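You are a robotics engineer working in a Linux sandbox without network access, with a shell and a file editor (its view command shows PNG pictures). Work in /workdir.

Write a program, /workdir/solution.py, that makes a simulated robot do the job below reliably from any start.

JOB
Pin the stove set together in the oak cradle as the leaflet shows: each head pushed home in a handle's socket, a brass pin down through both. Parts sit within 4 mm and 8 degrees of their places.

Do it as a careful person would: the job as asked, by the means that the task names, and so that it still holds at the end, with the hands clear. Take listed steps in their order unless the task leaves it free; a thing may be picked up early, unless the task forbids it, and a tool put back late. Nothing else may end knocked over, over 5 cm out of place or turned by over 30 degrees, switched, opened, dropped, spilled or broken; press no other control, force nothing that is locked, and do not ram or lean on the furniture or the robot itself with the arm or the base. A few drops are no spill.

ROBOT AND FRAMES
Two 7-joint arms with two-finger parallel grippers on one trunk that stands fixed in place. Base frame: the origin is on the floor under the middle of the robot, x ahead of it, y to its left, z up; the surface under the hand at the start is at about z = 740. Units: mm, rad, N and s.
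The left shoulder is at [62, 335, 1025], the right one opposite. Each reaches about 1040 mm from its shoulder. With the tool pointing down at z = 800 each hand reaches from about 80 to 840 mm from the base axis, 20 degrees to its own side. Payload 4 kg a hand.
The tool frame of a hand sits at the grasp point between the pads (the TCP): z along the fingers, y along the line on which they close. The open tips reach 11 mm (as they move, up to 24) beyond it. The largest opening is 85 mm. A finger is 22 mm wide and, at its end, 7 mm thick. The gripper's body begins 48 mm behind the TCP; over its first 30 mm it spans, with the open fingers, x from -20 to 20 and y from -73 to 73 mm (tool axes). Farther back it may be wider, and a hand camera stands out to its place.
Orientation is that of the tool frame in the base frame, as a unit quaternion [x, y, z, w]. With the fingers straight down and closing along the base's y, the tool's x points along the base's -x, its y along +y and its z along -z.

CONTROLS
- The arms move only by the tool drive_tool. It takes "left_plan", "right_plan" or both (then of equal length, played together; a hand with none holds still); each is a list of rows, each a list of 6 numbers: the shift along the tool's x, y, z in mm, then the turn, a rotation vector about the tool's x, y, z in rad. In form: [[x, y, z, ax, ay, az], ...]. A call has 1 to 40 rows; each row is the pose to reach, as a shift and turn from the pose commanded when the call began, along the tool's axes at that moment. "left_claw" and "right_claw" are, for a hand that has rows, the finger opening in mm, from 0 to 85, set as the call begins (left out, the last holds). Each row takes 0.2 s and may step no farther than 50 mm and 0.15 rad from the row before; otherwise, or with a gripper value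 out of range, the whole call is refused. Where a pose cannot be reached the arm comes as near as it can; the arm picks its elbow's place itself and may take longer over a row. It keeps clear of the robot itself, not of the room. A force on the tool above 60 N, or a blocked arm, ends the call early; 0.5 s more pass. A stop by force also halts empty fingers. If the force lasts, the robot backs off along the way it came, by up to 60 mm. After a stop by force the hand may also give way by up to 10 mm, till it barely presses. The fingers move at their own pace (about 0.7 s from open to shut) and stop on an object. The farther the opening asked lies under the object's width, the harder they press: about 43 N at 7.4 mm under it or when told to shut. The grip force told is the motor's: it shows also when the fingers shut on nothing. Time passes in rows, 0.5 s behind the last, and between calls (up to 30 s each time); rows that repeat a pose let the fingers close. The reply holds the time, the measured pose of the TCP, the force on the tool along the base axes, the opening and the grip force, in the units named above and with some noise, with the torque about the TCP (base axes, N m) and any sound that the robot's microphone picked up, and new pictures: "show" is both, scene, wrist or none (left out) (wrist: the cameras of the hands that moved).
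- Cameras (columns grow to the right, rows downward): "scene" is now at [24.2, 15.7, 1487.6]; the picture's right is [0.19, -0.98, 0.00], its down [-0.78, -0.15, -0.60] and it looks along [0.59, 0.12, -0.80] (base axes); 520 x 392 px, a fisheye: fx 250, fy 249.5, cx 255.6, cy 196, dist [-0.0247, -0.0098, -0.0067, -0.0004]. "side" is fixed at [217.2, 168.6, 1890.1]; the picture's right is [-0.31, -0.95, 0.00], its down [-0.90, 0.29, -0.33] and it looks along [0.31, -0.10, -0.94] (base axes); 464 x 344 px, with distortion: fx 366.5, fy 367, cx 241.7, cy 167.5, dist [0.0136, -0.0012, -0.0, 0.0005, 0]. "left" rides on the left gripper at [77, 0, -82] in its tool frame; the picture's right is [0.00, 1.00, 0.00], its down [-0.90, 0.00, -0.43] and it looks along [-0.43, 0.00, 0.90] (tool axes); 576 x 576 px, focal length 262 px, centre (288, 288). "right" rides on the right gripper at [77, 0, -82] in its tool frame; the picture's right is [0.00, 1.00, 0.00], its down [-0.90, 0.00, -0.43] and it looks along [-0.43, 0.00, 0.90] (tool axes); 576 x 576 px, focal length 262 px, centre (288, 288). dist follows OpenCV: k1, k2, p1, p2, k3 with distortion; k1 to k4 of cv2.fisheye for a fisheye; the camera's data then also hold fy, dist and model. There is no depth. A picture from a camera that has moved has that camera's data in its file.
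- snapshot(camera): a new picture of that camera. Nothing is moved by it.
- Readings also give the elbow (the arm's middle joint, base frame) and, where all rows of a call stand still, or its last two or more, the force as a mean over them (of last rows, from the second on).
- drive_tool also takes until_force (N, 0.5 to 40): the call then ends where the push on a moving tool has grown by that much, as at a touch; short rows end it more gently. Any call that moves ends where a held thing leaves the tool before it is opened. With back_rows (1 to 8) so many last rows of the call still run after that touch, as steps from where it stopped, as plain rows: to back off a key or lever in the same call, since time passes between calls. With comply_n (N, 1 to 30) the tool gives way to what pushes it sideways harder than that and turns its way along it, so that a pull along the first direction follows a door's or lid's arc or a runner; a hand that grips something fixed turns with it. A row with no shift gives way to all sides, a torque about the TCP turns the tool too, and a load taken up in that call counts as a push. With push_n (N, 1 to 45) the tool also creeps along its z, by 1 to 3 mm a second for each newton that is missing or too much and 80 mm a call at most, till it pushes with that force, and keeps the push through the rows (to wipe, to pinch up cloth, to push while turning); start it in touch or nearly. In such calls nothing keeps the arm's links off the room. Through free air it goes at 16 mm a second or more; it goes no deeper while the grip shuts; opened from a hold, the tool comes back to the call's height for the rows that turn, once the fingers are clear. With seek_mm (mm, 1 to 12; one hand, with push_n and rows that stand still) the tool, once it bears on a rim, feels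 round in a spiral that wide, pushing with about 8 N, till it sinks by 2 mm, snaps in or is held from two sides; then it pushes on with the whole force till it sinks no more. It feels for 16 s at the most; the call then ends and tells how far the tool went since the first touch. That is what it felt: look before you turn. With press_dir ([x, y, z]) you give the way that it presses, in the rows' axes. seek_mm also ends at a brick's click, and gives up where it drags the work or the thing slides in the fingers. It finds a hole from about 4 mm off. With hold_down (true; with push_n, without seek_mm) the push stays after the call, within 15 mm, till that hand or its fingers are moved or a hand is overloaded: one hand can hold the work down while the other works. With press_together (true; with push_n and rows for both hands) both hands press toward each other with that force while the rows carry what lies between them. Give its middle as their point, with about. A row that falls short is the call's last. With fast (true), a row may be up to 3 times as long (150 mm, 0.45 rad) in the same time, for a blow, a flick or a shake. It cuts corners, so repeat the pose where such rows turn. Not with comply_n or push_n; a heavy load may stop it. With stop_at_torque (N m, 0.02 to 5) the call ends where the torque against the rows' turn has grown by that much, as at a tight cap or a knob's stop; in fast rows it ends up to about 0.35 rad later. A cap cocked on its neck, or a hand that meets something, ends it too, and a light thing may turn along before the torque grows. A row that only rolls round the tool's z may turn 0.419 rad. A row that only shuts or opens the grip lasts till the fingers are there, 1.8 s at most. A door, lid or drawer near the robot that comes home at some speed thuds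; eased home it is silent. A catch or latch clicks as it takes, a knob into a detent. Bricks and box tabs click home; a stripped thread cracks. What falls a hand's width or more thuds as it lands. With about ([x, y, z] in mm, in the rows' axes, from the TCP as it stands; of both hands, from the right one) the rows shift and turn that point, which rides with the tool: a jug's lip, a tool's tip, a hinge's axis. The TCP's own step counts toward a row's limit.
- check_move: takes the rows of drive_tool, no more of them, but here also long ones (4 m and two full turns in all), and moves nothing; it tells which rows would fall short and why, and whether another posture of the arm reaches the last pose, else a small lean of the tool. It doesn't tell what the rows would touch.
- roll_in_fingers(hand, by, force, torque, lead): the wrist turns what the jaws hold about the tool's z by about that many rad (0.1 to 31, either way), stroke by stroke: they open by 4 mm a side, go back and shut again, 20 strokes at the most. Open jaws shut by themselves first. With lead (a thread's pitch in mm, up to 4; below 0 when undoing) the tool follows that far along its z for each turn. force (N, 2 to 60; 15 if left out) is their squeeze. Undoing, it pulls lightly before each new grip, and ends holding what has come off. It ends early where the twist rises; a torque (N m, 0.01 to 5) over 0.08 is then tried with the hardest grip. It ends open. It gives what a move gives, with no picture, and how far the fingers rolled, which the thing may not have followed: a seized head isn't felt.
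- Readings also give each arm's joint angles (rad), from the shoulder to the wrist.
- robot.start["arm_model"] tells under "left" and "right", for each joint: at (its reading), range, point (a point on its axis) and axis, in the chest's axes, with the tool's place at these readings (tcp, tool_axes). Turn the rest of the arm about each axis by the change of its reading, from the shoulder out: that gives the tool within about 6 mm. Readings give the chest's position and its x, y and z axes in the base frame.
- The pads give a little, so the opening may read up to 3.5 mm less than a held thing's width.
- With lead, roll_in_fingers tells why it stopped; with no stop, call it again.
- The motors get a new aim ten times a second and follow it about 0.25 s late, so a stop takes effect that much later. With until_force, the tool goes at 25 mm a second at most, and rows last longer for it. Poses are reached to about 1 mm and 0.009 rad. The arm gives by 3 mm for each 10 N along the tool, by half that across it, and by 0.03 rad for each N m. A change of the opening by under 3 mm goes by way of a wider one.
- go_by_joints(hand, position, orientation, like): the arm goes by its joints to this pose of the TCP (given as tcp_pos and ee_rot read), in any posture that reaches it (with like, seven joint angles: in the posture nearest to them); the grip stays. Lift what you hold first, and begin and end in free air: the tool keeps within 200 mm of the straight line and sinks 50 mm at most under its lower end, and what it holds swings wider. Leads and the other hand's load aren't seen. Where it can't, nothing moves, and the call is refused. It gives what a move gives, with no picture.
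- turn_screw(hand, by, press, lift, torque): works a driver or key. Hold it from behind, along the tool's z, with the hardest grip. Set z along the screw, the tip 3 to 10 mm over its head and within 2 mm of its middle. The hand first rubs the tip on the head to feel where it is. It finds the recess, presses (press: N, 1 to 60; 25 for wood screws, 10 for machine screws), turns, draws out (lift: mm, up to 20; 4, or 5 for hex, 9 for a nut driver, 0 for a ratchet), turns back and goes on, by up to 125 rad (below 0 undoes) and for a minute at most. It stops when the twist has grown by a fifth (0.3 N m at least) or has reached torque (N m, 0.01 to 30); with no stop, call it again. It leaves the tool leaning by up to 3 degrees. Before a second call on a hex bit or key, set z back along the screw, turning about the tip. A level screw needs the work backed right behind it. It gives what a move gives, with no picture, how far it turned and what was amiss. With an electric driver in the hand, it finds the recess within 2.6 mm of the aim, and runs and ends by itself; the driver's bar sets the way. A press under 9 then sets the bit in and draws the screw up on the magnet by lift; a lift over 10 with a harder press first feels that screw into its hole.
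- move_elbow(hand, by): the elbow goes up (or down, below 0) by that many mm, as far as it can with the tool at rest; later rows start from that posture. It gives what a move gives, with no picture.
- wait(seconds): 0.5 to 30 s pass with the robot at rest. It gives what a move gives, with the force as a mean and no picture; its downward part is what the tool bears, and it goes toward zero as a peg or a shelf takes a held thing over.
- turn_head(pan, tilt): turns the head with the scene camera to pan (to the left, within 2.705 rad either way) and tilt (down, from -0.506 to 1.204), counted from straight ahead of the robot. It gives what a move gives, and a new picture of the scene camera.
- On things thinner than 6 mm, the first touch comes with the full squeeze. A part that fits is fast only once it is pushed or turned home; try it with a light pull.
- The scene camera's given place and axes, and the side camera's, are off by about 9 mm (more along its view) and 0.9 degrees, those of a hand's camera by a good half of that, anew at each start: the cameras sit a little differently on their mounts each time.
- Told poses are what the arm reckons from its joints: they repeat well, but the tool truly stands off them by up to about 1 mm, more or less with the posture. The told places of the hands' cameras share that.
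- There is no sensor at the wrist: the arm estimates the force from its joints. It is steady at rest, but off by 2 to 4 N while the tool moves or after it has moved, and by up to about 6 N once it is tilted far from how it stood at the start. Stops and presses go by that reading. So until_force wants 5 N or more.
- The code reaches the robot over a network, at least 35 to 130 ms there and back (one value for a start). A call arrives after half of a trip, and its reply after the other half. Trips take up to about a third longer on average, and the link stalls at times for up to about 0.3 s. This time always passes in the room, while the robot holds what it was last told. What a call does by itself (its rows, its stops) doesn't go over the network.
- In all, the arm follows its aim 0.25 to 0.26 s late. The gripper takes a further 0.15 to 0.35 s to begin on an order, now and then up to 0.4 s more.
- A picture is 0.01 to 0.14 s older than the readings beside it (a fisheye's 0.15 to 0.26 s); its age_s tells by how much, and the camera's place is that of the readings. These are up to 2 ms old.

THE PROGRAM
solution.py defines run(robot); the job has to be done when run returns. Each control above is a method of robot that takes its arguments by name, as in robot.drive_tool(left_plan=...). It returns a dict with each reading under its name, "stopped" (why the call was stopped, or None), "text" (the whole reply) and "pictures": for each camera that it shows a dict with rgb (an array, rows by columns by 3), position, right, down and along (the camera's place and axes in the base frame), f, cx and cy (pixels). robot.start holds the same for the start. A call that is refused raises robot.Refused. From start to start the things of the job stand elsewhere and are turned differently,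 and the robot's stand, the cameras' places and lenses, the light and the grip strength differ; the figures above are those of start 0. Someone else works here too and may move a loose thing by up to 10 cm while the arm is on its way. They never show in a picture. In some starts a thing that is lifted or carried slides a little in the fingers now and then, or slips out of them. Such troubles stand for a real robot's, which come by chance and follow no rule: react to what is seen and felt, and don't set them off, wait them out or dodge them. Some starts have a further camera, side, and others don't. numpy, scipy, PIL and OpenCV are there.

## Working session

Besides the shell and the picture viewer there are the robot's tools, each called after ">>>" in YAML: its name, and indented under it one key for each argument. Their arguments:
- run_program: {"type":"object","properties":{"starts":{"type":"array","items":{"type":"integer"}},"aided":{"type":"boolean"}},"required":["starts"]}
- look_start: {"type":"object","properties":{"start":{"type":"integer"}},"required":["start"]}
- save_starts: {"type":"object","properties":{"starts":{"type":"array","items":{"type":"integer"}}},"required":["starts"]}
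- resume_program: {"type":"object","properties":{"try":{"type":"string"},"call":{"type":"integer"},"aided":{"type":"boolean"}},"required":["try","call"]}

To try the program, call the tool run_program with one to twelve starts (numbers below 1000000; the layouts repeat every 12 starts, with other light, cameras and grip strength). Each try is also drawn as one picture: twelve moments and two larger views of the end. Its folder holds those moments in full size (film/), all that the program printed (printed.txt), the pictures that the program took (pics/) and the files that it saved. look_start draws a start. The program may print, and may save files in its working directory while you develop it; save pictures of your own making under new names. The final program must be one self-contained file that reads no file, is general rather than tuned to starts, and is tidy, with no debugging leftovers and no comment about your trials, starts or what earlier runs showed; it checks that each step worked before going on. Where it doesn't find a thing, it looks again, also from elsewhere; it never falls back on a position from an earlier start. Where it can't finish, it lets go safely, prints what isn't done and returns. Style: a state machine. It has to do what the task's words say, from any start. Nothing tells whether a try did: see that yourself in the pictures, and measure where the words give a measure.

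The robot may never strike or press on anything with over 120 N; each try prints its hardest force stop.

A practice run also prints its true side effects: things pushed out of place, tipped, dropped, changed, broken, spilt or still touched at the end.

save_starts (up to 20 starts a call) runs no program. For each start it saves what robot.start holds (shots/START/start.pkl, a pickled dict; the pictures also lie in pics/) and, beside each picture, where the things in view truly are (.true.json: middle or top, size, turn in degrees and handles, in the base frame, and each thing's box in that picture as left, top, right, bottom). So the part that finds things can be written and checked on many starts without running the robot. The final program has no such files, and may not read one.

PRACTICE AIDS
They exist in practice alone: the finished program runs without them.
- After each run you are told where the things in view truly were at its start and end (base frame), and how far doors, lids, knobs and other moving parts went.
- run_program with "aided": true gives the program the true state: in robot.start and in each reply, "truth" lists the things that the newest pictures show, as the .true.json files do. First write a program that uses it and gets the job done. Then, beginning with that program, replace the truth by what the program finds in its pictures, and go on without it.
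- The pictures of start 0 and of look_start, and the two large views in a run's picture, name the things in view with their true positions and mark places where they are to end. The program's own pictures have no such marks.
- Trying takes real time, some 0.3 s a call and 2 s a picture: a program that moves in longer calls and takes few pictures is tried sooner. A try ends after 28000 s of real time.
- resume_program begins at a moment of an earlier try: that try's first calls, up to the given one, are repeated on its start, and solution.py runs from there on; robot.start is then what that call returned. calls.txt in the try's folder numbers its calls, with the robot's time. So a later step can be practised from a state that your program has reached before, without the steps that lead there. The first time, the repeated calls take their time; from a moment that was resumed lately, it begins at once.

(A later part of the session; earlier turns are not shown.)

```bash
cd /workdir && cat src/35_arm.py src/40_view.py src/45_find.py
```

```text
# ---------------------------------------------------------------- the arms

TOOL_DOWN = np.diag([-1.0, 1.0, -1.0])
CAMERA_IN_TOOL = frame((77, 0, -82), turn(EY, -25.55) @ turn(EZ, 90))


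def tool_rotation(yaw, lean=0.0, toward=0.0):
    """Fingers down and turned by yaw, then leaning their tips toward a compass direction."""
    return turn(turn(EZ, toward) @ EY, -lean) @ turn(EZ, yaw) @ TOOL_DOWN


class Kinematics:
    """The arm as shoulder, elbow and wrist, with the elbow kept high."""

    def __init__(self, model, chest):
        points, axes = np.array(model["point"], float), unit(model["axis"])
        tcp, tool = np.array(model["tcp"], float), np.array(model["tool_axes"], float).T
        for j, angle in enumerate(model["at"]):
            back = Rotation.from_rotvec(-axes[j] * angle).as_matrix()
            points[j + 1:] = (points[j + 1:] - points[j]) @ back.T + points[j]
            axes[j + 1:] = axes[j + 1:] @ back.T
            tcp, tool = back @ (tcp - points[j]) + points[j], back @ tool
        self.signs = np.sign(axes.sum(axis=1))
        self.tool = tool
        self.shoulder = np.r_[points[0, :2], points[1, 2]] + chest
        self.lengths = np.diff([points[1, 2], points[3, 2], points[5, 2], tcp[2]])
        self.limits = np.array(model["range"], float)
        self.inward = -np.sign(self.shoulder[1])

    def wrist(self, pose):
        return pose[:3, 3] - self.lengths[2] * pose[:3, 2]

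    def slack(self, pose):
        """How many mm the arm could still stretch at this pose."""
        return self.lengths[:2].sum() - np.linalg.norm(self.wrist(pose) - self.shoulder)

    def forward(self, joints):
        """The tool's pose and the elbow's place."""
        rotation, places = np.eye(3), [self.shoulder]
        for j, angle in enumerate(np.degrees(joints) * self.signs):
            rotation = rotation @ turn(EY if j % 2 else EZ, angle)
            if j % 2:
                places.append(places[-1] + self.lengths[j // 2] * rotation[:, 2])
        return frame(places[3], rotation @ self.tool), places[1]

    def posture(self, pose, swivels=(0, 12, -8, 25, 40)):
        """Joint angles that reach the pose with some room to spare, or None."""
        upper, fore = self.lengths[:2]
        line = self.wrist(pose) - self.shoulder
        span = np.linalg.norm(line)
        if not abs(upper - fore) + 100 < span < upper + fore - 6:
            return None
        ahead = line / span
        along = (upper ** 2 - fore ** 2 + span ** 2) / (2 * span)
        up = unit(EZ - ahead[2] * ahead)
        for swivel in np.radians(swivels):
            side = np.cos(swivel) * up + np.sin(swivel) * self.inward * np.cross(up, ahead)
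            elbow = along * ahead + np.sqrt(upper ** 2 - along ** 2) * side
            rotation, angles = np.eye(3), []
            for limb in (elbow / upper, (line - elbow) / fore, pose[:3, 2]):
                local = limb @ rotation
                a, b = np.arctan2(local[1], local[0]), np.arccos(np.clip(local[2], -1, 1))
                ca, sa, cb, sb = np.cos(a), np.sin(a), np.cos(b), np.sin(b)
                rotation = rotation @ [[ca * cb, -sa, ca * sb], [sa * cb, ca, sa * sb], [-sb, 0, cb]]
                angles += [a, b]
            rest = rotation.T @ pose[:3, :3] @ self.tool.T
            joints = np.r_[angles, np.arctan2(rest[1, 0], rest[0, 0])] * self.signs
            room = np.minimum(joints - self.limits[:, 0], self.limits[:, 1] - joints)
            if room.min() > 0.08 and joints[5] > 0.3 and abs(joints[4]) < 1.7:
                return joints
        return None


def between(a, b, share, extra_turn=0.0):
    """A pose on the way from a to b: a straight line, a turn about the vertical and a tilt."""
    change = b[:3, :3] @ a[:3, :3].T
    quat = Rotation.from_matrix(change).as_quat()
    yaw = wrap(np.degrees(2 * np.arctan2(quat[2], quat[3])))
    tilt = Rotation.from_matrix(turn(EZ, -yaw) @ change).as_rotvec()
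    rotation = turn(EZ, (yaw + extra_turn) * share) @ Rotation.from_rotvec(tilt * share).as_matrix()
    return frame(a[:3, 3] + share * (b[:3, 3] - a[:3, 3]), rotation @ a[:3, :3])


def way(a, b, step, angle_step):
    """Poses from a to b that start and end gently, at most so many mm and degrees apart."""
    piece = gap(a, between(a, b, 0.05))
    needed = 20 * max(piece[0] / step, piece[1] / angle_step)
    count = int(np.ceil(needed)) + (2 if needed > 2 else 0) or 1
    steps = np.minimum(np.minimum(np.arange(count), np.arange(count)[::-1]) + 1.0, 3)
    if needed <= 2:
        steps[:] = 1
    return [between(a, b, share) for share in np.cumsum(steps) / steps.sum()]


def backed(pose, distance):
    """A tool's pose, drawn back along its fingers."""
    return pose @ frame((0, 0, -distance))


class Arm:
    """One arm with its hand and camera: moves in the base frame and keeps the latest readings."""

    def __init__(self, robot, side):
        self.robot, self.side = robot, side
        self.reading = robot.start
        self.kinematics = Kinematics(robot.start["arm_model"][side], robot.start["chest position"])
        self.mount = CAMERA_IN_TOOL.copy()
        self.table_colour = None
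        self.home = frame(self.kinematics.shoulder + (320, 30, -25), tool_rotation(180))

    def read(self, name):
        return np.array(self.reading[f"{self.side}_{name}"], float)

    @property
    def pose(self):
        return frame(self.read("tcp_pos"), Rotation.from_quat(self.read("ee_rot")).as_matrix())

    @property
    def opening(self):
        return float(self.read("grip_width"))

    def reaches(self, pose, slack=12):
        steep = angle_between(pose[:3, 2], -EZ) < 62
        return steep and self.kinematics.slack(pose) >= slack and self.kinematics.posture(pose) is not None

    def look(self):
        return View(self.robot.snapshot(camera=self.side)["pictures"][self.side], self, self.opening)

    def follow(self, poses, **options):
        """Run through the poses; tells whether the hand got to their end."""
        while poses:
            turned = np.cumsum([gap(a, b)[1] for a, b in zip([self.pose] + poses, poses[:40])])
            count = int(np.sum(turned < 170))
            batch, poses = poses[:count], poses[count:]
            rows = [untwist(inverse(self.pose) @ pose).round(5).tolist() for pose in batch]
            self.reading = self.robot.drive_tool(**{f"{self.side}_plan": rows}, **options)
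            distance, angle = gap(self.pose, batch[-1])
            if self.reading["stopped"] or distance > 10 or angle > 4:
                return False
        return True

    def move(self, pose, step=35.0, **options):
        return self.follow(way(self.pose, pose, step, 7.0) + [pose], **options)

    def grip(self, opening):
        self.follow([self.pose] * 3, **{f"{self.side}_claw": float(opening)})

    def swing(self, pose):
        """Go by the joints; tells whether the hand got there."""
        try:
            self.reading = self.robot.go_by_joints(
                hand=self.side, position=pose[:3, 3].tolist(), like=self.kinematics.posture(pose).tolist(),
                orientation=Rotation.from_matrix(pose[:3, :3]).as_quat().tolist())
        except self.robot.Refused:
            return False
        return not self.reading["stopped"]


# ---------------------------------------------------------------- pictures and model fits

class View:
    """A hand camera's picture. Its camera follows later corrections of the arm's mount."""

    def __init__(self, picture, arm, opening):
        axes = Rotation.from_matrix(np.c_[picture["right"], picture["down"], picture["along"]])
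        self.tool = frame(picture["position"], axes.as_matrix()) @ inverse(CAMERA_IN_TOOL)
        self.arm, self.opening = arm, opening
        self.focal, self.centre = picture["f"], np.array([picture["cx"], picture["cy"]]) - 0.5
        self.image = cv2.GaussianBlur(np.float32(picture["rgb"]), (0, 0), 0.6)
        self.free = self.beside_fingers()

    @property
    def camera(self):
        return self.tool @ self.arm.mount

    @cached_property
    def tints(self):
        red, green, blue = np.moveaxis(np.log(self.image + 4), 2, 0)
        return np.dstack([red - green, blue - green, green])

    def beside_fingers(self):
        """The pixels that the hand's own fingers leave free."""
        tip = pad_reach(self.opening)
        corners = [(11, self.opening / 2, tip), (11, -self.opening / 2, tip), (0, 0, -48)]
        a, b, palm = self.project(apply(self.tool, corners))
        s, top = abs(a[0] - b[0]) / 2, (a[1] + b[1]) / 2
        outline = np.array([(s - 3, top - 4), (s + 19, top - 4), (s + 39, top + 8), (1.2 * s + 54, top + 54),
                            (1.35 * s + 104, top + 63), (320, 505 - 0.6 * s), (320, 600), (-5, 600), (-5, 488),
                            (min(1.4 * s, 0.8 * s + 18) - 3, 488), (min(1.25 * s, s + 2) - 3, 420),
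                            (0.82 * s - 1, top + 45)])
        middle = np.interp(outline[:, 1], [top, 500], [(a[0] + b[0]) / 2, palm[0]])
        free = np.pad(np.ones(np.subtract(self.image.shape[:2], 8), np.uint8), 4)
        for side in (1, -1):
            cv2.fillPoly(free, [np.int32(np.c_[middle + side * outline[:, 0], outline[:, 1]])], 0)
        return free

    def project(self, points):
        """Pixels of base-frame points; those behind the camera land outside the picture."""
        local = apply(inverse(self.camera), points)
        pixels = self.focal * local[..., :2] / np.maximum(local[..., 2:], 1) + self.centre
        return np.where(local[..., 2:] > 1, pixels, -100.0)

    def shows(self, pixels):
        u, v = np.moveaxis(np.clip(pixels.round(), 0, len(self.free) - 1).astype(int), -1, 0)
        return self.free[v, u] > 0

    def silhouettes(self, bodies):
        """A picture that is 1 where the bodies are."""
        mask = np.zeros(self.free.shape, np.float32)
        for body in bodies:
            for piece in body.shape.pieces:
                corners = apply(body.pose, piece)
                ahead = apply(inverse(self.camera), corners)[:, 2] - 10
                cuts = [a + (b - a) * p / (p - q) for a, p in zip(corners[ahead > 0], ahead[ahead > 0])
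                        for b, q in zip(corners[ahead <= 0], ahead[ahead <= 0])]
                if (ahead > 0).any():
                    pixels = self.project(np.vstack([corners[ahead > 0]] + cuts))
                    cv2.fillConvexPoly(mask, cv2.convexHull(np.int32(pixels.round())), 1)
        return cv2.dilate(mask, np.ones((3, 3)))

    def sample(self, image, pixels):
        return cv2.remap(image, np.float32(pixels), None, cv2.INTER_CUBIC, borderMode=cv2.BORDER_REPLICATE)

    def edge_offsets(self, pixels, normals, reach):
        """For each pixel, how far along its normal the likeliest edge lies, and how clear that edge is."""
        steps = np.arange(-reach - 1, reach + 1.01, 0.5)
        line = pixels[:, None] + normals[:, None] * steps[:, None]
        tangents = (normals[:, ::-1] * (1, -1))[:, None]
        profile = sum(self.sample(self.image, line + aside * tangents) for aside in (-1.2, 0, 1.2)) / 3
        slope = np.linalg.norm(profile[:, 2:] - profile[:, :-2], axis=2)
        contrast = (slope / (np.linalg.norm(profile[:, 1:-1], axis=2) + 40))[:, 1:-1]
        contrast *= (slope[:, 1:-1] >= slope[:, :-2]) & (slope[:, 1:-1] > slope[:, 2:])
        steps = steps[2:-2]
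        best = (np.minimum(contrast, 0.12) * np.exp(-(steps / reach) ** 2)).argmax(axis=1)
        rows = np.arange(len(best))
        before, at, after = (slope[rows, best + k] for k in range(3))
        clear = np.clip((contrast[rows, best] - 0.015) / 0.05, 0, 1)
        offsets = steps[best] + 0.25 * (before - after) / np.minimum(before - 2 * at + after, -1e-6)
        return np.where(clear > 0, offsets, 0), clear


class Body:
    """A shape at a pose. Its leeway (mm and degrees, in its own axes) is how far off that pose may be."""

    def __init__(self, shape, pose, leeway=(0, 0, 0, 0, 0, 0)):
        self.shape, self.pose = shape, pose
        self.leeway = np.r_[leeway[:3], np.radians(leeway[3:])]
        self.seen = 0          # edge points that the pictures should show
        self.support = 0.0     # the share of them that they do show

    @property
    def shown(self):
        return self.seen >= 20 and self.support >= 0.55

    def outline(self, view, others=()):
        """The visible edge points in the camera's frame, their pixels and the edges' normals there."""
        eye = view.camera[:3, 3]
        edges = self.shape.edges[self.shape.visible_edges(apply(inverse(self.pose), eye))]
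        points = apply(self.pose, edges[:, :3])
        pixels = view.project(points)
        keep = view.shows(pixels) if self.shape.maskable else np.ones(len(pixels), bool)
        for other in others:
            back = inverse(other.pose)
            keep[keep] = ~other.shape.hides(apply(back, eye), apply(back, points[keep]), 0.3)
        edges, pixels = edges[keep], pixels[keep]
        tangents = unit(view.project(apply(self.pose, edges[:, :3] + 0.5 * edges[:, 3:6])) - pixels)
        return edges[:, :3], pixels, tangents[:, ::-1] * (1, -1)


MOUNT_LEEWAY = np.array([4, 4, 8, 0.01, 0.01, 0.01])


def fit(sightings, reaches=(6, 4, 3, 2, 1.5), mounts=(), covers=()):
    """Move bodies, and the given arms' camera mounts, until their edges lie on those in the pictures.

    sightings: (body, view) pairs. covers: bodies that stay where they are and may hide the others.
    """
    bodies = list(dict.fromkeys(body for body, _ in sightings))
    column = {thing: 6 * k for k, thing in enumerate(bodies + list(mounts))}
    starts = [body.pose for body in bodies] + [CAMERA_IN_TOOL] * len(mounts)
    stiffness = 1 / np.maximum(np.concatenate([b.leeway for b in bodies] + [MOUNT_LEEWAY] * len(mounts)), 1e-5) ** 2
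    for reach in reaches:
        slopes, offsets, weights, owners = [], [], [], []
        for body, view in sightings:
            others = [b for b, v in sightings if v is view and b is not body and b.shape.maskable] + list(covers)
            points, pixels, normals = body.outline(view, others)
            if not len(points):
                continue
            to_camera = inverse(view.camera) @ body.pose
            local = apply(to_camera, points)
            pull = np.c_[normals, -(normals * local[:, :2]).sum(1) / local[:, 2]] * view.focal / local[:, 2:]
            own = pull @ to_camera[:3, :3]
            rows = np.zeros((len(points), len(stiffness)))
            rows[:, column[body]:column[body] + 6] = np.c_[own, np.cross(points, own)]
            if view.arm in column:
                rows[:, column[view.arm]:column[view.arm] + 6] = -np.c_[pull, np.cross(local, pull)]
            offset, clear = view.edge_offsets(pixels, normals, reach)
            slopes.append(rows), offsets.append(offset), weights.append(clear)
            owners += [column[body]] * len(points)
        if not owners:
            for body in bodies:
                body.seen, body.support = 0, 0.0
            return
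        slopes, offsets, weights = map(np.concatenate, (slopes, offsets, weights))
        now = [body.pose for body in bodies] + [arm.mount for arm in mounts]
        back = np.concatenate([untwist(inverse(pose) @ start) for pose, start in zip(now, starts)])
        step = np.zeros(len(stiffness))
        for softness in reach * np.array([1, 0.6, 0.4, 0.3, 0.25, 0.25, 0.25]):
            trust = 0.5 * weights / (1 + ((offsets - slopes @ step) / softness) ** 2)
            step = np.linalg.solve(slopes.T @ (slopes * trust[:, None]) + np.diag(stiffness),
                                   slopes.T @ (trust * offsets) + stiffness * back)
        for body in bodies:
            body.pose = body.pose @ twist(step[column[body]:])
        for arm in mounts:
            arm.mount = arm.mount @ twist(step[column[arm]:])
    matched = (np.abs(offsets - slopes @ step) < 1.0) & (weights > 0.1)
    for body in bodies:
        mine = np.equal(owners, column[body])
        body.seen, body.support = int(mine.sum()), matched[mine].sum() / max(mine.sum(), 1)


def locate(body, views, leeway, covers=(), reaches=(6, 4, 3, 2, 1.5)):
    """A copy of the body where the pictures show it. A poor fit is tried again from other first guesses."""
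    best = None
    for axis, sign in [(0, 0)] + list(product((0, 4, 2, 1, 5), (1, -1))):
        trial = Body(body.shape, body.pose, leeway)
        trial.pose = body.pose @ twist(sign * trial.leeway * (np.arange(6) == axis))
        fit([(trial, view) for view in views], reaches, covers=covers)
        if best is None or trial.support > best.support + 0.03:
            best = trial
        if best.support > 0.82:
            break
    return best


# ---------------------------------------------------------------- finding things by colour and outline

WORK_AREA = ((200, -680), (1120, 720))


def table_colour(views):
    """The table's red and blue tint and its brightness, as logarithms."""
    tints = np.vstack([view.tints[view.free > 0][::7] for view in views])
    red, blue, light = tints.T
    return np.median(tints[(red + blue < -0.1) & (red < 0.1) & (light > 4.2)], axis=0)


def material_share(view, material):
    """From 0 to 1, how well each pixel's colour, counted from the table's, fits the material."""
    red, blue, light = np.moveaxis(view.tints - view.arm.table_colour, 2, 0)

    def over(value, limit, softness=0.06):
        return np.clip((value - limit) / softness + 0.5, 0, 1)

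    def within(value, low, high):
        return over(value, low) * over(high, value)

    if material == "table":
        return within(red, -0.08, 0.06) * within(blue, -0.08, 0.07) * over(light, -0.8, 0.3)
    if material == "iron":
        dark = over(-light, 0.85, 0.4) * over(blue, -0.14)
        return np.maximum(dark, over(blue, 0.07) * over(red, 0.01)) * over(0.23, red)
    if material == "straw":
        return within(red, 0.07, 0.26) * within(blue, -0.32, 0.03) * over(light, -1.2, 0.3)
    yellow = over(0.17, blue + 2 * red, 0.15)
    return yellow * over(-0.3, blue, 0.1) if material == "brass" else (1 - yellow) * over(red, 0.26)


def stencil(view, material, known=(), holes=3):
    """The same view, showing only where the material is, with small holes filled and known things left out."""
    share = np.float32(material_share(view, material)) * (1 - view.silhouettes(known))
    share = cv2.morphologyEx(share, cv2.MORPH_CLOSE, np.ones((holes, holes)))
    result = copy(view)
    result.image = 100 * np.dstack([cv2.GaussianBlur(share, (0, 0), 1.5)] * 3)
    return result


def outside(hull, points):
    """How far the points lie outside a level polygon that is given by half planes."""
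    return (points[..., :2] @ hull[:, :2].T + hull[:, 2]).max(axis=-1)


class TopView:
    """What the pictures show of one material on a level plane, drawn as seen from straight above."""

    def __init__(self, views, material, level, cell, area=WORK_AREA, known=()):
        self.cell, self.corner = cell, np.array(area[0], float)
        x, y = np.meshgrid(*(np.arange(a, b, cell) for a, b in zip(*area)))
        self.points = np.dstack([x, y, np.full(x.shape, level)])
        total, weight = np.zeros((2,) + x.shape)
        for view in views:
            pixels = view.project(self.points)
            steepness = unit(view.camera[:3, 3] - self.points)[..., 2].clip(0) ** 6 * view.shows(pixels)
            steepness *= view.sample(view.silhouettes(known), pixels) < 0.5
            total += steepness * view.sample(np.float32(material_share(view, material)), pixels)
            weight += steepness
        self.map = np.float32(total / (weight + 1e-4))

    def clip(self, hull):
        self.map *= outside(hull, self.points) < 6

    def outline(self):
        """The corners of the convex polygon around the material."""
        points = self.points[cv2.erode(np.uint8(self.map > 0.6), np.ones((5, 5))) > 0][:, :2]
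        return points[ConvexHull(points).vertices]

    def best_match(self, kind, yaws):
        """The best (score, x, y, yaw) for the outline of a lying thing: filled inside, empty around it."""
        best, around, shape = (-1, 0, 0, 0), int(10 / self.cell), kind.shape
        for yaw in yaws:
            rotation = kind.lying(0, 0, yaw)[:3, :3]
            flat = shape.points @ rotation[:2].T
            corner = flat.min(axis=0) - (around + 2) * self.cell
            inside = np.zeros(np.int32(np.ptp(flat, axis=0)[::-1] / self.cell) + 2 * around + 5, np.uint8)
            for piece in shape.pieces:
                cells = (piece @ rotation[:2].T - corner) / self.cell
                cv2.fillConvexPoly(inside, cv2.convexHull(np.int32(cells * 16)), 255, cv2.LINE_8, 4)
            rim = np.float32(cv2.dilate(inside, np.ones((2 * around - 1,) * 2)) > inside)
            kernel = np.float32(inside / inside.sum() - rim / rim.sum())
            _, score, _, cell = cv2.minMaxLoc(cv2.matchTemplate(self.map, kernel, cv2.TM_CCORR))
            if score > best[0]:
                best = (score, *(self.corner + np.multiply(cell, self.cell) - corner), yaw)
        return best
```

```bash
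cd /workdir && cat src/50_scene.py src/60_plan.py
```

```text
# ---------------------------------------------------------------- the scene

# Leeways for model fits: mm along a thing's x, y and z, then degrees about them.
ON_TABLE = (6, 6, 1, 2, 1, 5)
ANYWHERE = (10, 10, 10, 20, 10, 8)
IN_FINGERS = (4, 1.5, 3, 3, 5, 1.5)
SLID_IN_FINGERS = (10, 1.5, 6, 6, 14, 1.5)
ON_CRADLE = (4, 3, 3, 6, 2, 2)
IN_SADDLES = (1.5, 1.2, 0.5, 1, 0.3, 0.5)
IN_HOLE = (3, 2.5, 2.5, 0, 1, 1)


class Part(Body):
    """A handle, head or pin."""

    def __init__(self, kind, pose):
        super().__init__(kind.shape, pose)
        self.kind = kind
        self.lane = None       # the lane in which it has been seen to sit

    @property
    def standing(self):
        return self.pose[2, 0] < -0.8

    @property
    def on_table(self):
        return self.pose[2, 3] < TABLE_Z + self.kind.height + 3 and lowest(self.shape, self.pose) > TABLE_Z - 4


def find_cradle(views):
    score, x, y, yaw = TopView(views, "oak", TABLE_Z + 12, 3).best_match(CRADLE, range(-40, 41, 2))
    return Body(CRADLE.shape, CRADLE.lying(x, y, yaw), (15, 15, 0.3, 0.02, 0.02, 4)) if score > 0.55 else None


def calibrate(cradle, views):
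    """Correct the cradle's pose and the cameras' mounts: by its plate's outline, then by all its edges."""
    arms = list(dict.fromkeys(view.arm for view in views))
    plate = copy(cradle)
    plate.shape = make_plate(8.0)
    fit([(plate, stencil(view, "oak", holes=9)) for view in views], (30, 20, 12, 8, 5), arms)
    cradle.pose = plate.pose
    for view in views:
        view.free = view.beside_fingers()
    sightings = [(cradle, view) for view in views]
    fit(sightings, (8, 6, 4, 3), arms)
    pads = [(Body(make_pads(view.opening), view.tool), view) for view in views]
    fit(sightings + pads, (6, 4, 3, 2, 1.5), arms)


class Scene:
    """Where everything is believed to be."""

    def __init__(self, cradle, views):
        self.cradle = cradle
        top = TopView(views, "table", TABLE_Z, 4).outline()
        self.table = ConvexHull(top).equations
        corner = apply(inverse(cradle.pose), np.c_[top, np.full(len(top), TABLE_Z)])
        walls = Body(make_walls(), cradle.pose @ frame((corner[:, 0].max() + 5, corner[:, 1].min() - 5, 0)))
        leaflet = Body(make_leaflet(), cradle.pose @ frame((185, -15, 0)), (30, 30, 0.5, 0.1, 0.1, 5))
        fit([(leaflet, stencil(view, "iron", [cradle], 9)) for view in views], (40, 30, 20, 12, 8, 4), covers=[cradle])
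        self.surroundings = [leaflet, walls]
        self.block = None
        self.parts = []

    def things(self, but=None):
        return [body for body in [self.cradle, self.block] + self.parts if body not in (None, but)]

    def obstacles(self, but=None):
        return self.things(but) + self.surroundings

    def seat(self, kind, lane):
        """The pose in which a part belongs. Heads and pins follow the handle that lies in the lane."""
        if kind is HANDLE:
            return self.cradle.pose @ frame((LANE_X[lane], 0, AXIS_HEIGHT), turn(EZ, 90))
        socket = self.seated(HANDLE, lane).pose
        if kind is PIN:
            return socket @ frame((0, 0, PIN_HEIGHT["socket"] - AXIS_HEIGHT), turn(EZ, -90) @ POINT_DOWN)
        return socket @ frame(rotation=turn(EZ, 180))

    def seated(self, kind, lane):
        return next((part for part in self.parts if part.kind is kind and part.lane == lane), None)

    def offset(self, part, lane):
        """How far the part is from its seat: along its x (below 0: not yet there), across, and in degrees."""
        seat = self.seat(part.kind, lane)
        x, y, z = apply(inverse(seat), part.pose[:3, 3])
        return x, np.hypot(y, z), angle_between(seat[:3, 0], part.pose[:3, 0]) if part.kind is PIN else gap(seat, part.pose)[1]

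    def sits(self, part, lane):
        along, across, angle = self.offset(part, lane)
        return (-3 if part.kind is HANDLE else -1.8) < along < 3.5 and across < 3 and angle < 7

    def loose(self, kind):
        return [part for part in self.parts if part.kind is kind and part.lane is None]

    def missing(self):
        """The kinds of the parts whose places aren't known, those with the plainest outline first."""
        lacking = Counter(kind for kind, _ in STEPS) - Counter(part.kind for part in self.parts)
        return [kind for kind in (BROOM, SHOVEL, HANDLE, POKER, PIN) for _ in range(lacking[kind])]

    def free_holes(self):
        """The poses in which a pin can stand in the block."""
        holes = [self.block.pose @ frame((x, 0, PIN_HEIGHT["block"]), POINT_DOWN) for x in BLOCK_HOLES if self.block]
        return [hole for hole in holes if all(gap(hole, pin.pose)[0] > 10 for pin in self.loose(PIN))]

    def register(self, view):
        """Correct the view's pose, so that it shows the cradle where that is believed to be."""
        seen = Body(CRADLE.shape, self.cradle.pose, (3, 3, 2, 0.3, 0.3, 0.4))
        fit([(seen, view)], covers=self.parts)
        if seen.shown and seen.seen > 100:
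            view.tool = self.cradle.pose @ inverse(seen.pose) @ view.tool

    def update(self, part, views, leeway):
        """Move the part to where the pictures show it; tells whether they do."""
        if part.kind is PIN:
            leeway = leeway[:3] + (0,) + leeway[4:]
        seen = locate(part, views, leeway, self.things(but=part))
        if seen.shown:
            part.pose = seen.pose
        return seen.shown

    def search(self, views, area=WORK_AREA):
        """Look for the block and all missing parts in the pictures."""
        if self.block is None:
            found = self.match(BLOCK, views, area, 0)
            self.block = found if found.shown else None
        for kind in self.missing():
            found = max(self.guesses(kind, views, area), key=lambda body: body.support * body.shown)
            if found.shown:
                self.parts.append(Part(kind, found.pose))

    def guesses(self, kind, views, area):
        """Fits of one kind of part: standing in a hole, lying on the table, then lying on the cradle."""
        if kind is PIN:
            sockets = [self.seat(PIN, lane) for lane in LANE_X
                       if self.seated(HEADS[lane], lane) and not self.seated(PIN, lane)]
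            for hole in self.free_holes() + sockets:
                found = locate(Body(PIN.shape, hole), views, IN_HOLE, self.things())
                yield found
                if found.support > 0.7:
                    return
        for level in (0, 12, 34):
            found = self.match(kind, views, area, level)
            yield found
            if found.support > 0.75:
                return

    def match(self, kind, views, area, level):
        """The best fit of a thing that lies about so many mm above the table."""
        known = self.surroundings[:1] + [body for body in self.things() if body.shape is not CRADLE.shape or not level]
        cell = 1.5 if kind is PIN else 2.5
        top = TopView(views, kind.material, TABLE_Z + level + max(kind.height, 6) + 24 * (kind is BLOCK), cell, area, known)
        top.clip(self.table)
        score, x, y, yaw = top.best_match(kind, range(0, 360, 10 if kind is PIN else 4))
        body = Body(kind.shape, kind.lying(x, y, yaw, TABLE_Z + level))
        if score < 0.25:
            return body
        leeway = ANYWHERE if level else ON_TABLE
        if kind is PIN:
            leeway = leeway[:3] + (0,) + leeway[4:]
        if level:
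            body = locate(body, [stencil(view, kind.material, known) for view in views], leeway, self.things(), (16, 12, 8, 5))
        return locate(body, views, leeway, self.things())


# ---------------------------------------------------------------- planning

CARRY_HEIGHT = TABLE_Z + 85     # a carried part's lowest point; all things in the scene stay under it
TRAVEL_HEIGHT = TABLE_Z + 150   # the TCP's, when an arm goes by its joints
LOOK_OPENING = 70
ROLL_LIMIT = 2.85               # of the last joint, with a part in the hand
RUN_UP = 43.0                   # how far in front of its seat a head is lined up
TAIL_UP = frame(rotation=turn(EY, 1.2))


@dataclass
class Grip:
    """A way to take a part; both poses are the tool's, in the part's frame."""
    cost: float
    opening: int
    take: np.ndarray    # with the fingers still open
    hold: np.ndarray    # once they have shut and turned the part to suit them


@dataclass
class Plan:
    arm: Arm
    part: Part
    grip: Grip
    goal: np.ndarray    # the part's pose at the end
    lane: str = None    # None where it is only put down to be taken anew
    cost: float = 0.0


def lying_grip(kind, x, pitch, roll, swivel, play):
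    """The fingers across a lying part: pitched toward its x, rolled about it and swivelled about its z."""
    opening = round((kind.width + 22 * np.sin(np.radians(abs(swivel)))) / np.cos(np.radians(swivel)) + play)
    level = turn(EY, -pitch) @ tool_rotation(kind.camera_side)
    rotation = turn(EX, roll) @ level
    corners = np.array([(a, b * (width / 2 + 7), finger_reach(width))
                        for a in (11, -11) for b in (1, -1) for width in (opening, kind.width)])
    back = (-kind.depth - (corners @ rotation.T)[:, 2].min()) / -rotation[2, 2]
    beyond = finger_reach(kind.width) - back
    cos, sin = np.cos(np.radians(pitch)), np.sin(np.radians(abs(pitch)))
    covered = 11 / cos + min(11 / cos, beyond / max(sin, 1e-6))
    if beyond * cos + 11 * sin < 3 or covered < 10:
        return None
    middle = frame((x, 0, 0))
    hand = backed(frame((np.sign(pitch) * (11 / cos - covered / 2), 0, 0), level), back)
    rolled = frame(rotation=turn(EX, roll)) @ hand
    cost = (kind.grips.index(x) + abs(pitch) / 10 + abs(roll) / (5 if kind.rounded else 2)
            + abs(swivel) / 5 + 2 * (play < 12))
    return Grip(cost, opening, middle @ frame(rotation=turn(EZ, swivel)) @ rolled,
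                middle @ (rolled if kind.rounded else hand))


@cache
def grips_for(kind, standing):
    """All ways to take a part, the easiest first."""
    if standing:
        grips = []
        for lean, spin in product((0, 8, 15, 22, 29, 36), range(0, 360, 30)):
            hand = frame(rotation=turn(EX, spin) @ turn(EY, lean - 90) @ tool_rotation(180))
            hand = backed(hand, finger_reach(kind.width) - 4.0 * np.cos(np.radians(lean)))
            grips.append(Grip(lean / 10, 30, hand, hand))
    else:
        pitches = (0, 20, -20, 40, 48, 55) if kind is PIN else (0, 5, -5, 10, -10, 16, -16, 24, -24, 32, -32, 38, -38, 44)
        rolls = (0, 5, -5, 10, -10, 15, -15, 20, -20)
        grips = [lying_grip(kind, *choice) for choice in product(kind.grips, pitches, rolls, (0, 20, -20, 35, -35), (18, 9))]
    return sorted((grip for grip in grips if grip), key=lambda grip: grip.cost)


def hover(pose):
    """Where the hand stands to look, before it goes in along its fingers."""
    return backed(pose, max(65, (TABLE_Z + 100 - pose[2, 3]) / -pose[2, 2]))


def raised(arm, pose):
    """A pose at the height for travel, drawn toward the shoulder as far as the arm needs it."""
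    pose = shifted(pose, EZ * max(TRAVEL_HEIGHT - pose[2, 3], 0))
    inward = unit((arm.kinematics.shoulder - pose[:3, 3]) * (1, 1, 0))
    return shifted(pose, inward * max(14 - arm.kinematics.slack(pose), 0) * 1.3)


def viewpoint(arm, target, distance, yaw, obstacles):
    """A pose from which the hand's camera has the target in its middle, or None."""
    toward = heading(target - arm.kinematics.shoulder)
    for lean in range(0, 50, 5):
        rotation = tool_rotation(yaw, lean, toward)
        pose = frame(target - rotation @ (distance * unit((-0.12, 0, 1)) + CAMERA_IN_TOOL[:3, 3]), rotation)
        if arm.reaches(pose, 20) and clearance(make_hand(85), pose, obstacles, 20) >= 20:
            return pose
    return None


def lifted(part, pose):
    return shifted(pose, EZ * max(CARRY_HEIGHT - lowest(part.shape, pose), 0))


def entry(part, goal, lane):
    """The pose over which a part is carried: its goal, or for a head the start of its run-up."""
    return goal @ frame((-RUN_UP, 0, 0)) @ TAIL_UP if lane and part.kind in HEADS.values() else goal


class Planner:
    """Finds grips and ways that the arms can reach and that touch nothing else."""

    def __init__(self, scene, arms):
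        self.scene, self.arms = scene, arms

    def swing_is_free(self, arm, pose):
        """Whether the hand stays clear of everything when the arm goes to the pose by its joints."""
        hand = make_hand(85)
        for joints in np.linspace(arm.read("joint angles"), arm.kinematics.posture(pose), 16)[1:-1]:
            passing = arm.kinematics.forward(joints)[0]
            if lowest(hand, passing) < CARRY_HEIGHT or clearance(hand, passing, self.scene.surroundings, 15) < 15:
                return False
        return True

    def passes(self, arm, pose, opening, bodies, margin):
        """Whether the hand can go in to the pose along its fingers."""
        if not (arm.reaches(pose) and arm.reaches(hover(pose))):
            return False
        hand = make_hand(opening)
        return (lowest(hand, pose) > TABLE_Z - 1
                and all(clearance(hand, backed(pose, back), bodies, 5) >= margin for back in (0, 10, 25, 45))
                and clearance(make_hand(LOOK_OPENING), hover(pose), bodies, 5) >= 4)

    def can_take(self, arm, part, grip, margin=2.5):
        above = lifted(part, part.pose) @ grip.hold
        return (arm.reaches(above) and abs(arm.kinematics.posture(above)[6]) < ROLL_LIMIT
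                and self.passes(arm, part.pose @ grip.take, grip.opening, self.scene.obstacles(), margin))

    def can_put(self, arm, part, hold, goal, lane, margin=0.3):
        others, start = self.scene.obstacles(but=part), entry(part, goal, lane)
        hand = make_hand(round(part.kind.width))
        return (all(arm.reaches(pose @ hold) for pose in (start, lifted(part, start)))
                and self.passes(arm, goal @ hold, release_opening(part.kind), others, margin)
                and clearance(hand, start @ hold, others, 5) >= margin)

    def route(self, arm, part, hold, start, end):
        """Tool poses that carry the part from over its start to over its end, or None."""
        start, end = lifted(part, start), lifted(part, end)
        hand, room = make_hand(round(part.kind.width)), self.scene.surroundings
        for bulge, extra_turn in product((0, 80, 160), (0, 360, -360)):
            middle = between(start, end, 0.5, extra_turn)
            middle = lifted(part, shifted(middle, bulge * unit((arm.kinematics.shoulder - middle[:3, 3]) * (1, 1, 0))))
            if abs(wrap(gap(start, middle)[1])) > 170:
                continue
            poses = way(start, middle, 30, 6) + way(middle, end, 30, 6) if bulge or extra_turn else way(start, end, 30, 6)
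            postures = [arm.kinematics.posture(pose @ hold) for pose in [start] + poses]
            if any(joints is None for joints in postures):
                continue
            if np.abs(np.diff(postures, axis=0)).max() > 0.7 or np.abs(postures)[:, 6].max() > ROLL_LIMIT:
                continue
            if all(min(clearance(hand, pose @ hold, room, 10), clearance(part.shape, pose, room, 10)) > 4 for pose in poses):
                return [pose @ hold for pose in poses]
        return None

    def goals(self, part, hold, lane):
        """(cost, pose) for a part's seat: a handle may go in rolled, a pin turned about itself."""
        seat = self.scene.seat(part.kind, lane)
        if part.kind is HANDLE:
            return [(abs(roll) / 4, seat @ frame(rotation=turn(EX, roll))) for roll in (0, -6, -12, -16, -20, 8)]
        if part.kind is PIN:
            facing = heading((seat @ hold)[:3, 0]) - heading(-self.scene.cradle.pose[:3, 0])
            return [(abs(spin) / 30, seat @ frame((-2, 0, 0), turn(EX, facing + spin))) for spin in (0, -15, 20, 45, 90, -90)]
        return [(0, seat)]

    def choices(self, part):
        """(cost, arm, grip) within reach, the easiest first."""
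        choices = [(grip.cost + 5 * (arm.side != part.kind.side), arm, grip)
                   for grip in grips_for(part.kind, part.standing)
                   for arm in self.arms if arm.kinematics.slack(part.pose @ grip.take) >= 12]
        return sorted(choices, key=lambda choice: choice[0])

    def seatings(self, part, lane, choices, spread):
        """Plans whose seat is within reach and free, up to a spread of costs, the easiest first."""
        plans = []
        for cost, arm, grip in choices:
            if cost > min((plan.cost for plan in plans), default=12) + spread:
                break
            for extra, goal in self.goals(part, grip.hold, lane):
                if self.can_put(arm, part, grip.hold, goal, lane):
                    stretch = max(0, 30 - arm.kinematics.slack(goal @ grip.hold)) / 10
                    plans.append(Plan(arm, part, grip, goal, lane, cost + extra + stretch))
        return sorted(plans, key=lambda plan: plan.cost)

    def works(self, plan):
        arm, part, grip = plan.arm, plan.part, plan.grip
        return (self.can_take(arm, part, grip)
                and self.route(arm, part, grip.hold, part.pose, entry(part, plan.goal, plan.lane)) is not None)

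    def direct(self, part, lane):
        """The easiest plan that takes the part straight to its seat."""
        choices = (choice for choice in self.choices(part) if self.can_take(choice[1], part, choice[2]))
        plans = self.seatings(part, lane, choices, 2.5)
        if part.standing:
            plans.sort(key=lambda plan: plan.cost + gap(part.pose, plan.goal)[1] / 200)
        return next((plan for plan in plans if self.works(plan)), None)

    def spots(self, part):
        """Poses in which the part can be put down with room around it, the nearest first."""
        if part.kind is PIN and part.standing:
            yield from (hole @ frame(rotation=turn(EX, spin)) for hole in self.scene.free_holes() for spin in range(0, 360, 45))
        run_ups = Body(Shape(8.0).box((-113, 147), (146, 200), (0, 60)), self.scene.cradle.pose)
        others = self.scene.obstacles(but=part) + [run_ups]
        poses = [part.kind.lying(*spot) for spot in product(range(360, 860, 50), range(-480, 560, 50), range(0, 360, 45))]
        for pose in sorted(poses, key=lambda pose: np.dot(gap(part.pose, pose), (1, 0.7))):
            inside = outside(self.scene.table, apply(pose, part.shape.points)).max() < -20
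            if inside and clearance(part.shape, pose, others, 35) >= 35:
                yield pose

    def put_aside(self, arm, part, grip):
        """A plan that puts the held part down."""
        for spot in islice(self.spots(part), 200):
            if self.can_put(arm, part, grip.hold, spot, None) and self.route(arm, part, grip.hold, part.pose, spot):
                return Plan(arm, part, grip, spot)
        return None

    def staged(self, part, lane):
        """A plan that puts the part where it can be taken with an easier grip."""
        takes = list(islice(((arm, grip) for _, arm, grip in self.choices(part) if self.can_take(arm, part, grip)), 8))
        arm = next(arm for arm in self.arms if arm.side == part.kind.side)
        onward = self.seatings(part, lane, ((grip.cost, arm, grip) for grip in grips_for(part.kind, False)), 1)[:6]
        found = part.pose
        for spot in islice(self.spots(part), 500 if takes and onward else 0):
            part.pose = spot
            useful = any(self.works(plan) for plan in onward)
            part.pose = found
            for arm, grip in takes if useful else ():
                if self.can_put(arm, part, grip.hold, spot, None) and self.route(arm, part, grip.hold, found, spot):
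                    return Plan(arm, part, grip, spot)
        return None

    def plan(self, kind, lane):
        """The next move that brings a part of this kind toward the lane, or None."""
        scene = self.scene
        if kind in HEADS.values():
            for other_lane, other in HEADS.items():
                for part in scene.loose(other) if other is not kind else ():
                    if clearance(kind.shape, scene.seat(kind, lane), [part], 18) < 18:
                        return self.staged(part, other_lane)
        parts = scene.loose(kind)
        strays = [part for part in parts if not (part.on_table or part.standing and part.pose[2, 3] < TABLE_Z + 55)]
        for candidates in (strays, parts):
            plans = [plan for part in candidates if (plan := self.direct(part, lane))]
            if plans:      # a part close beside the cradle is harder to take once that fills up
                return min(plans, key=lambda plan: plan.cost + clearance(kind.shape, plan.part.pose, [scene.cradle], 30) / 5)
            for part in candidates:
                if plan := self.staged(part, lane):
                    return plan
        return None


def release_opening(kind):
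    return round(kind.width + 10)
```

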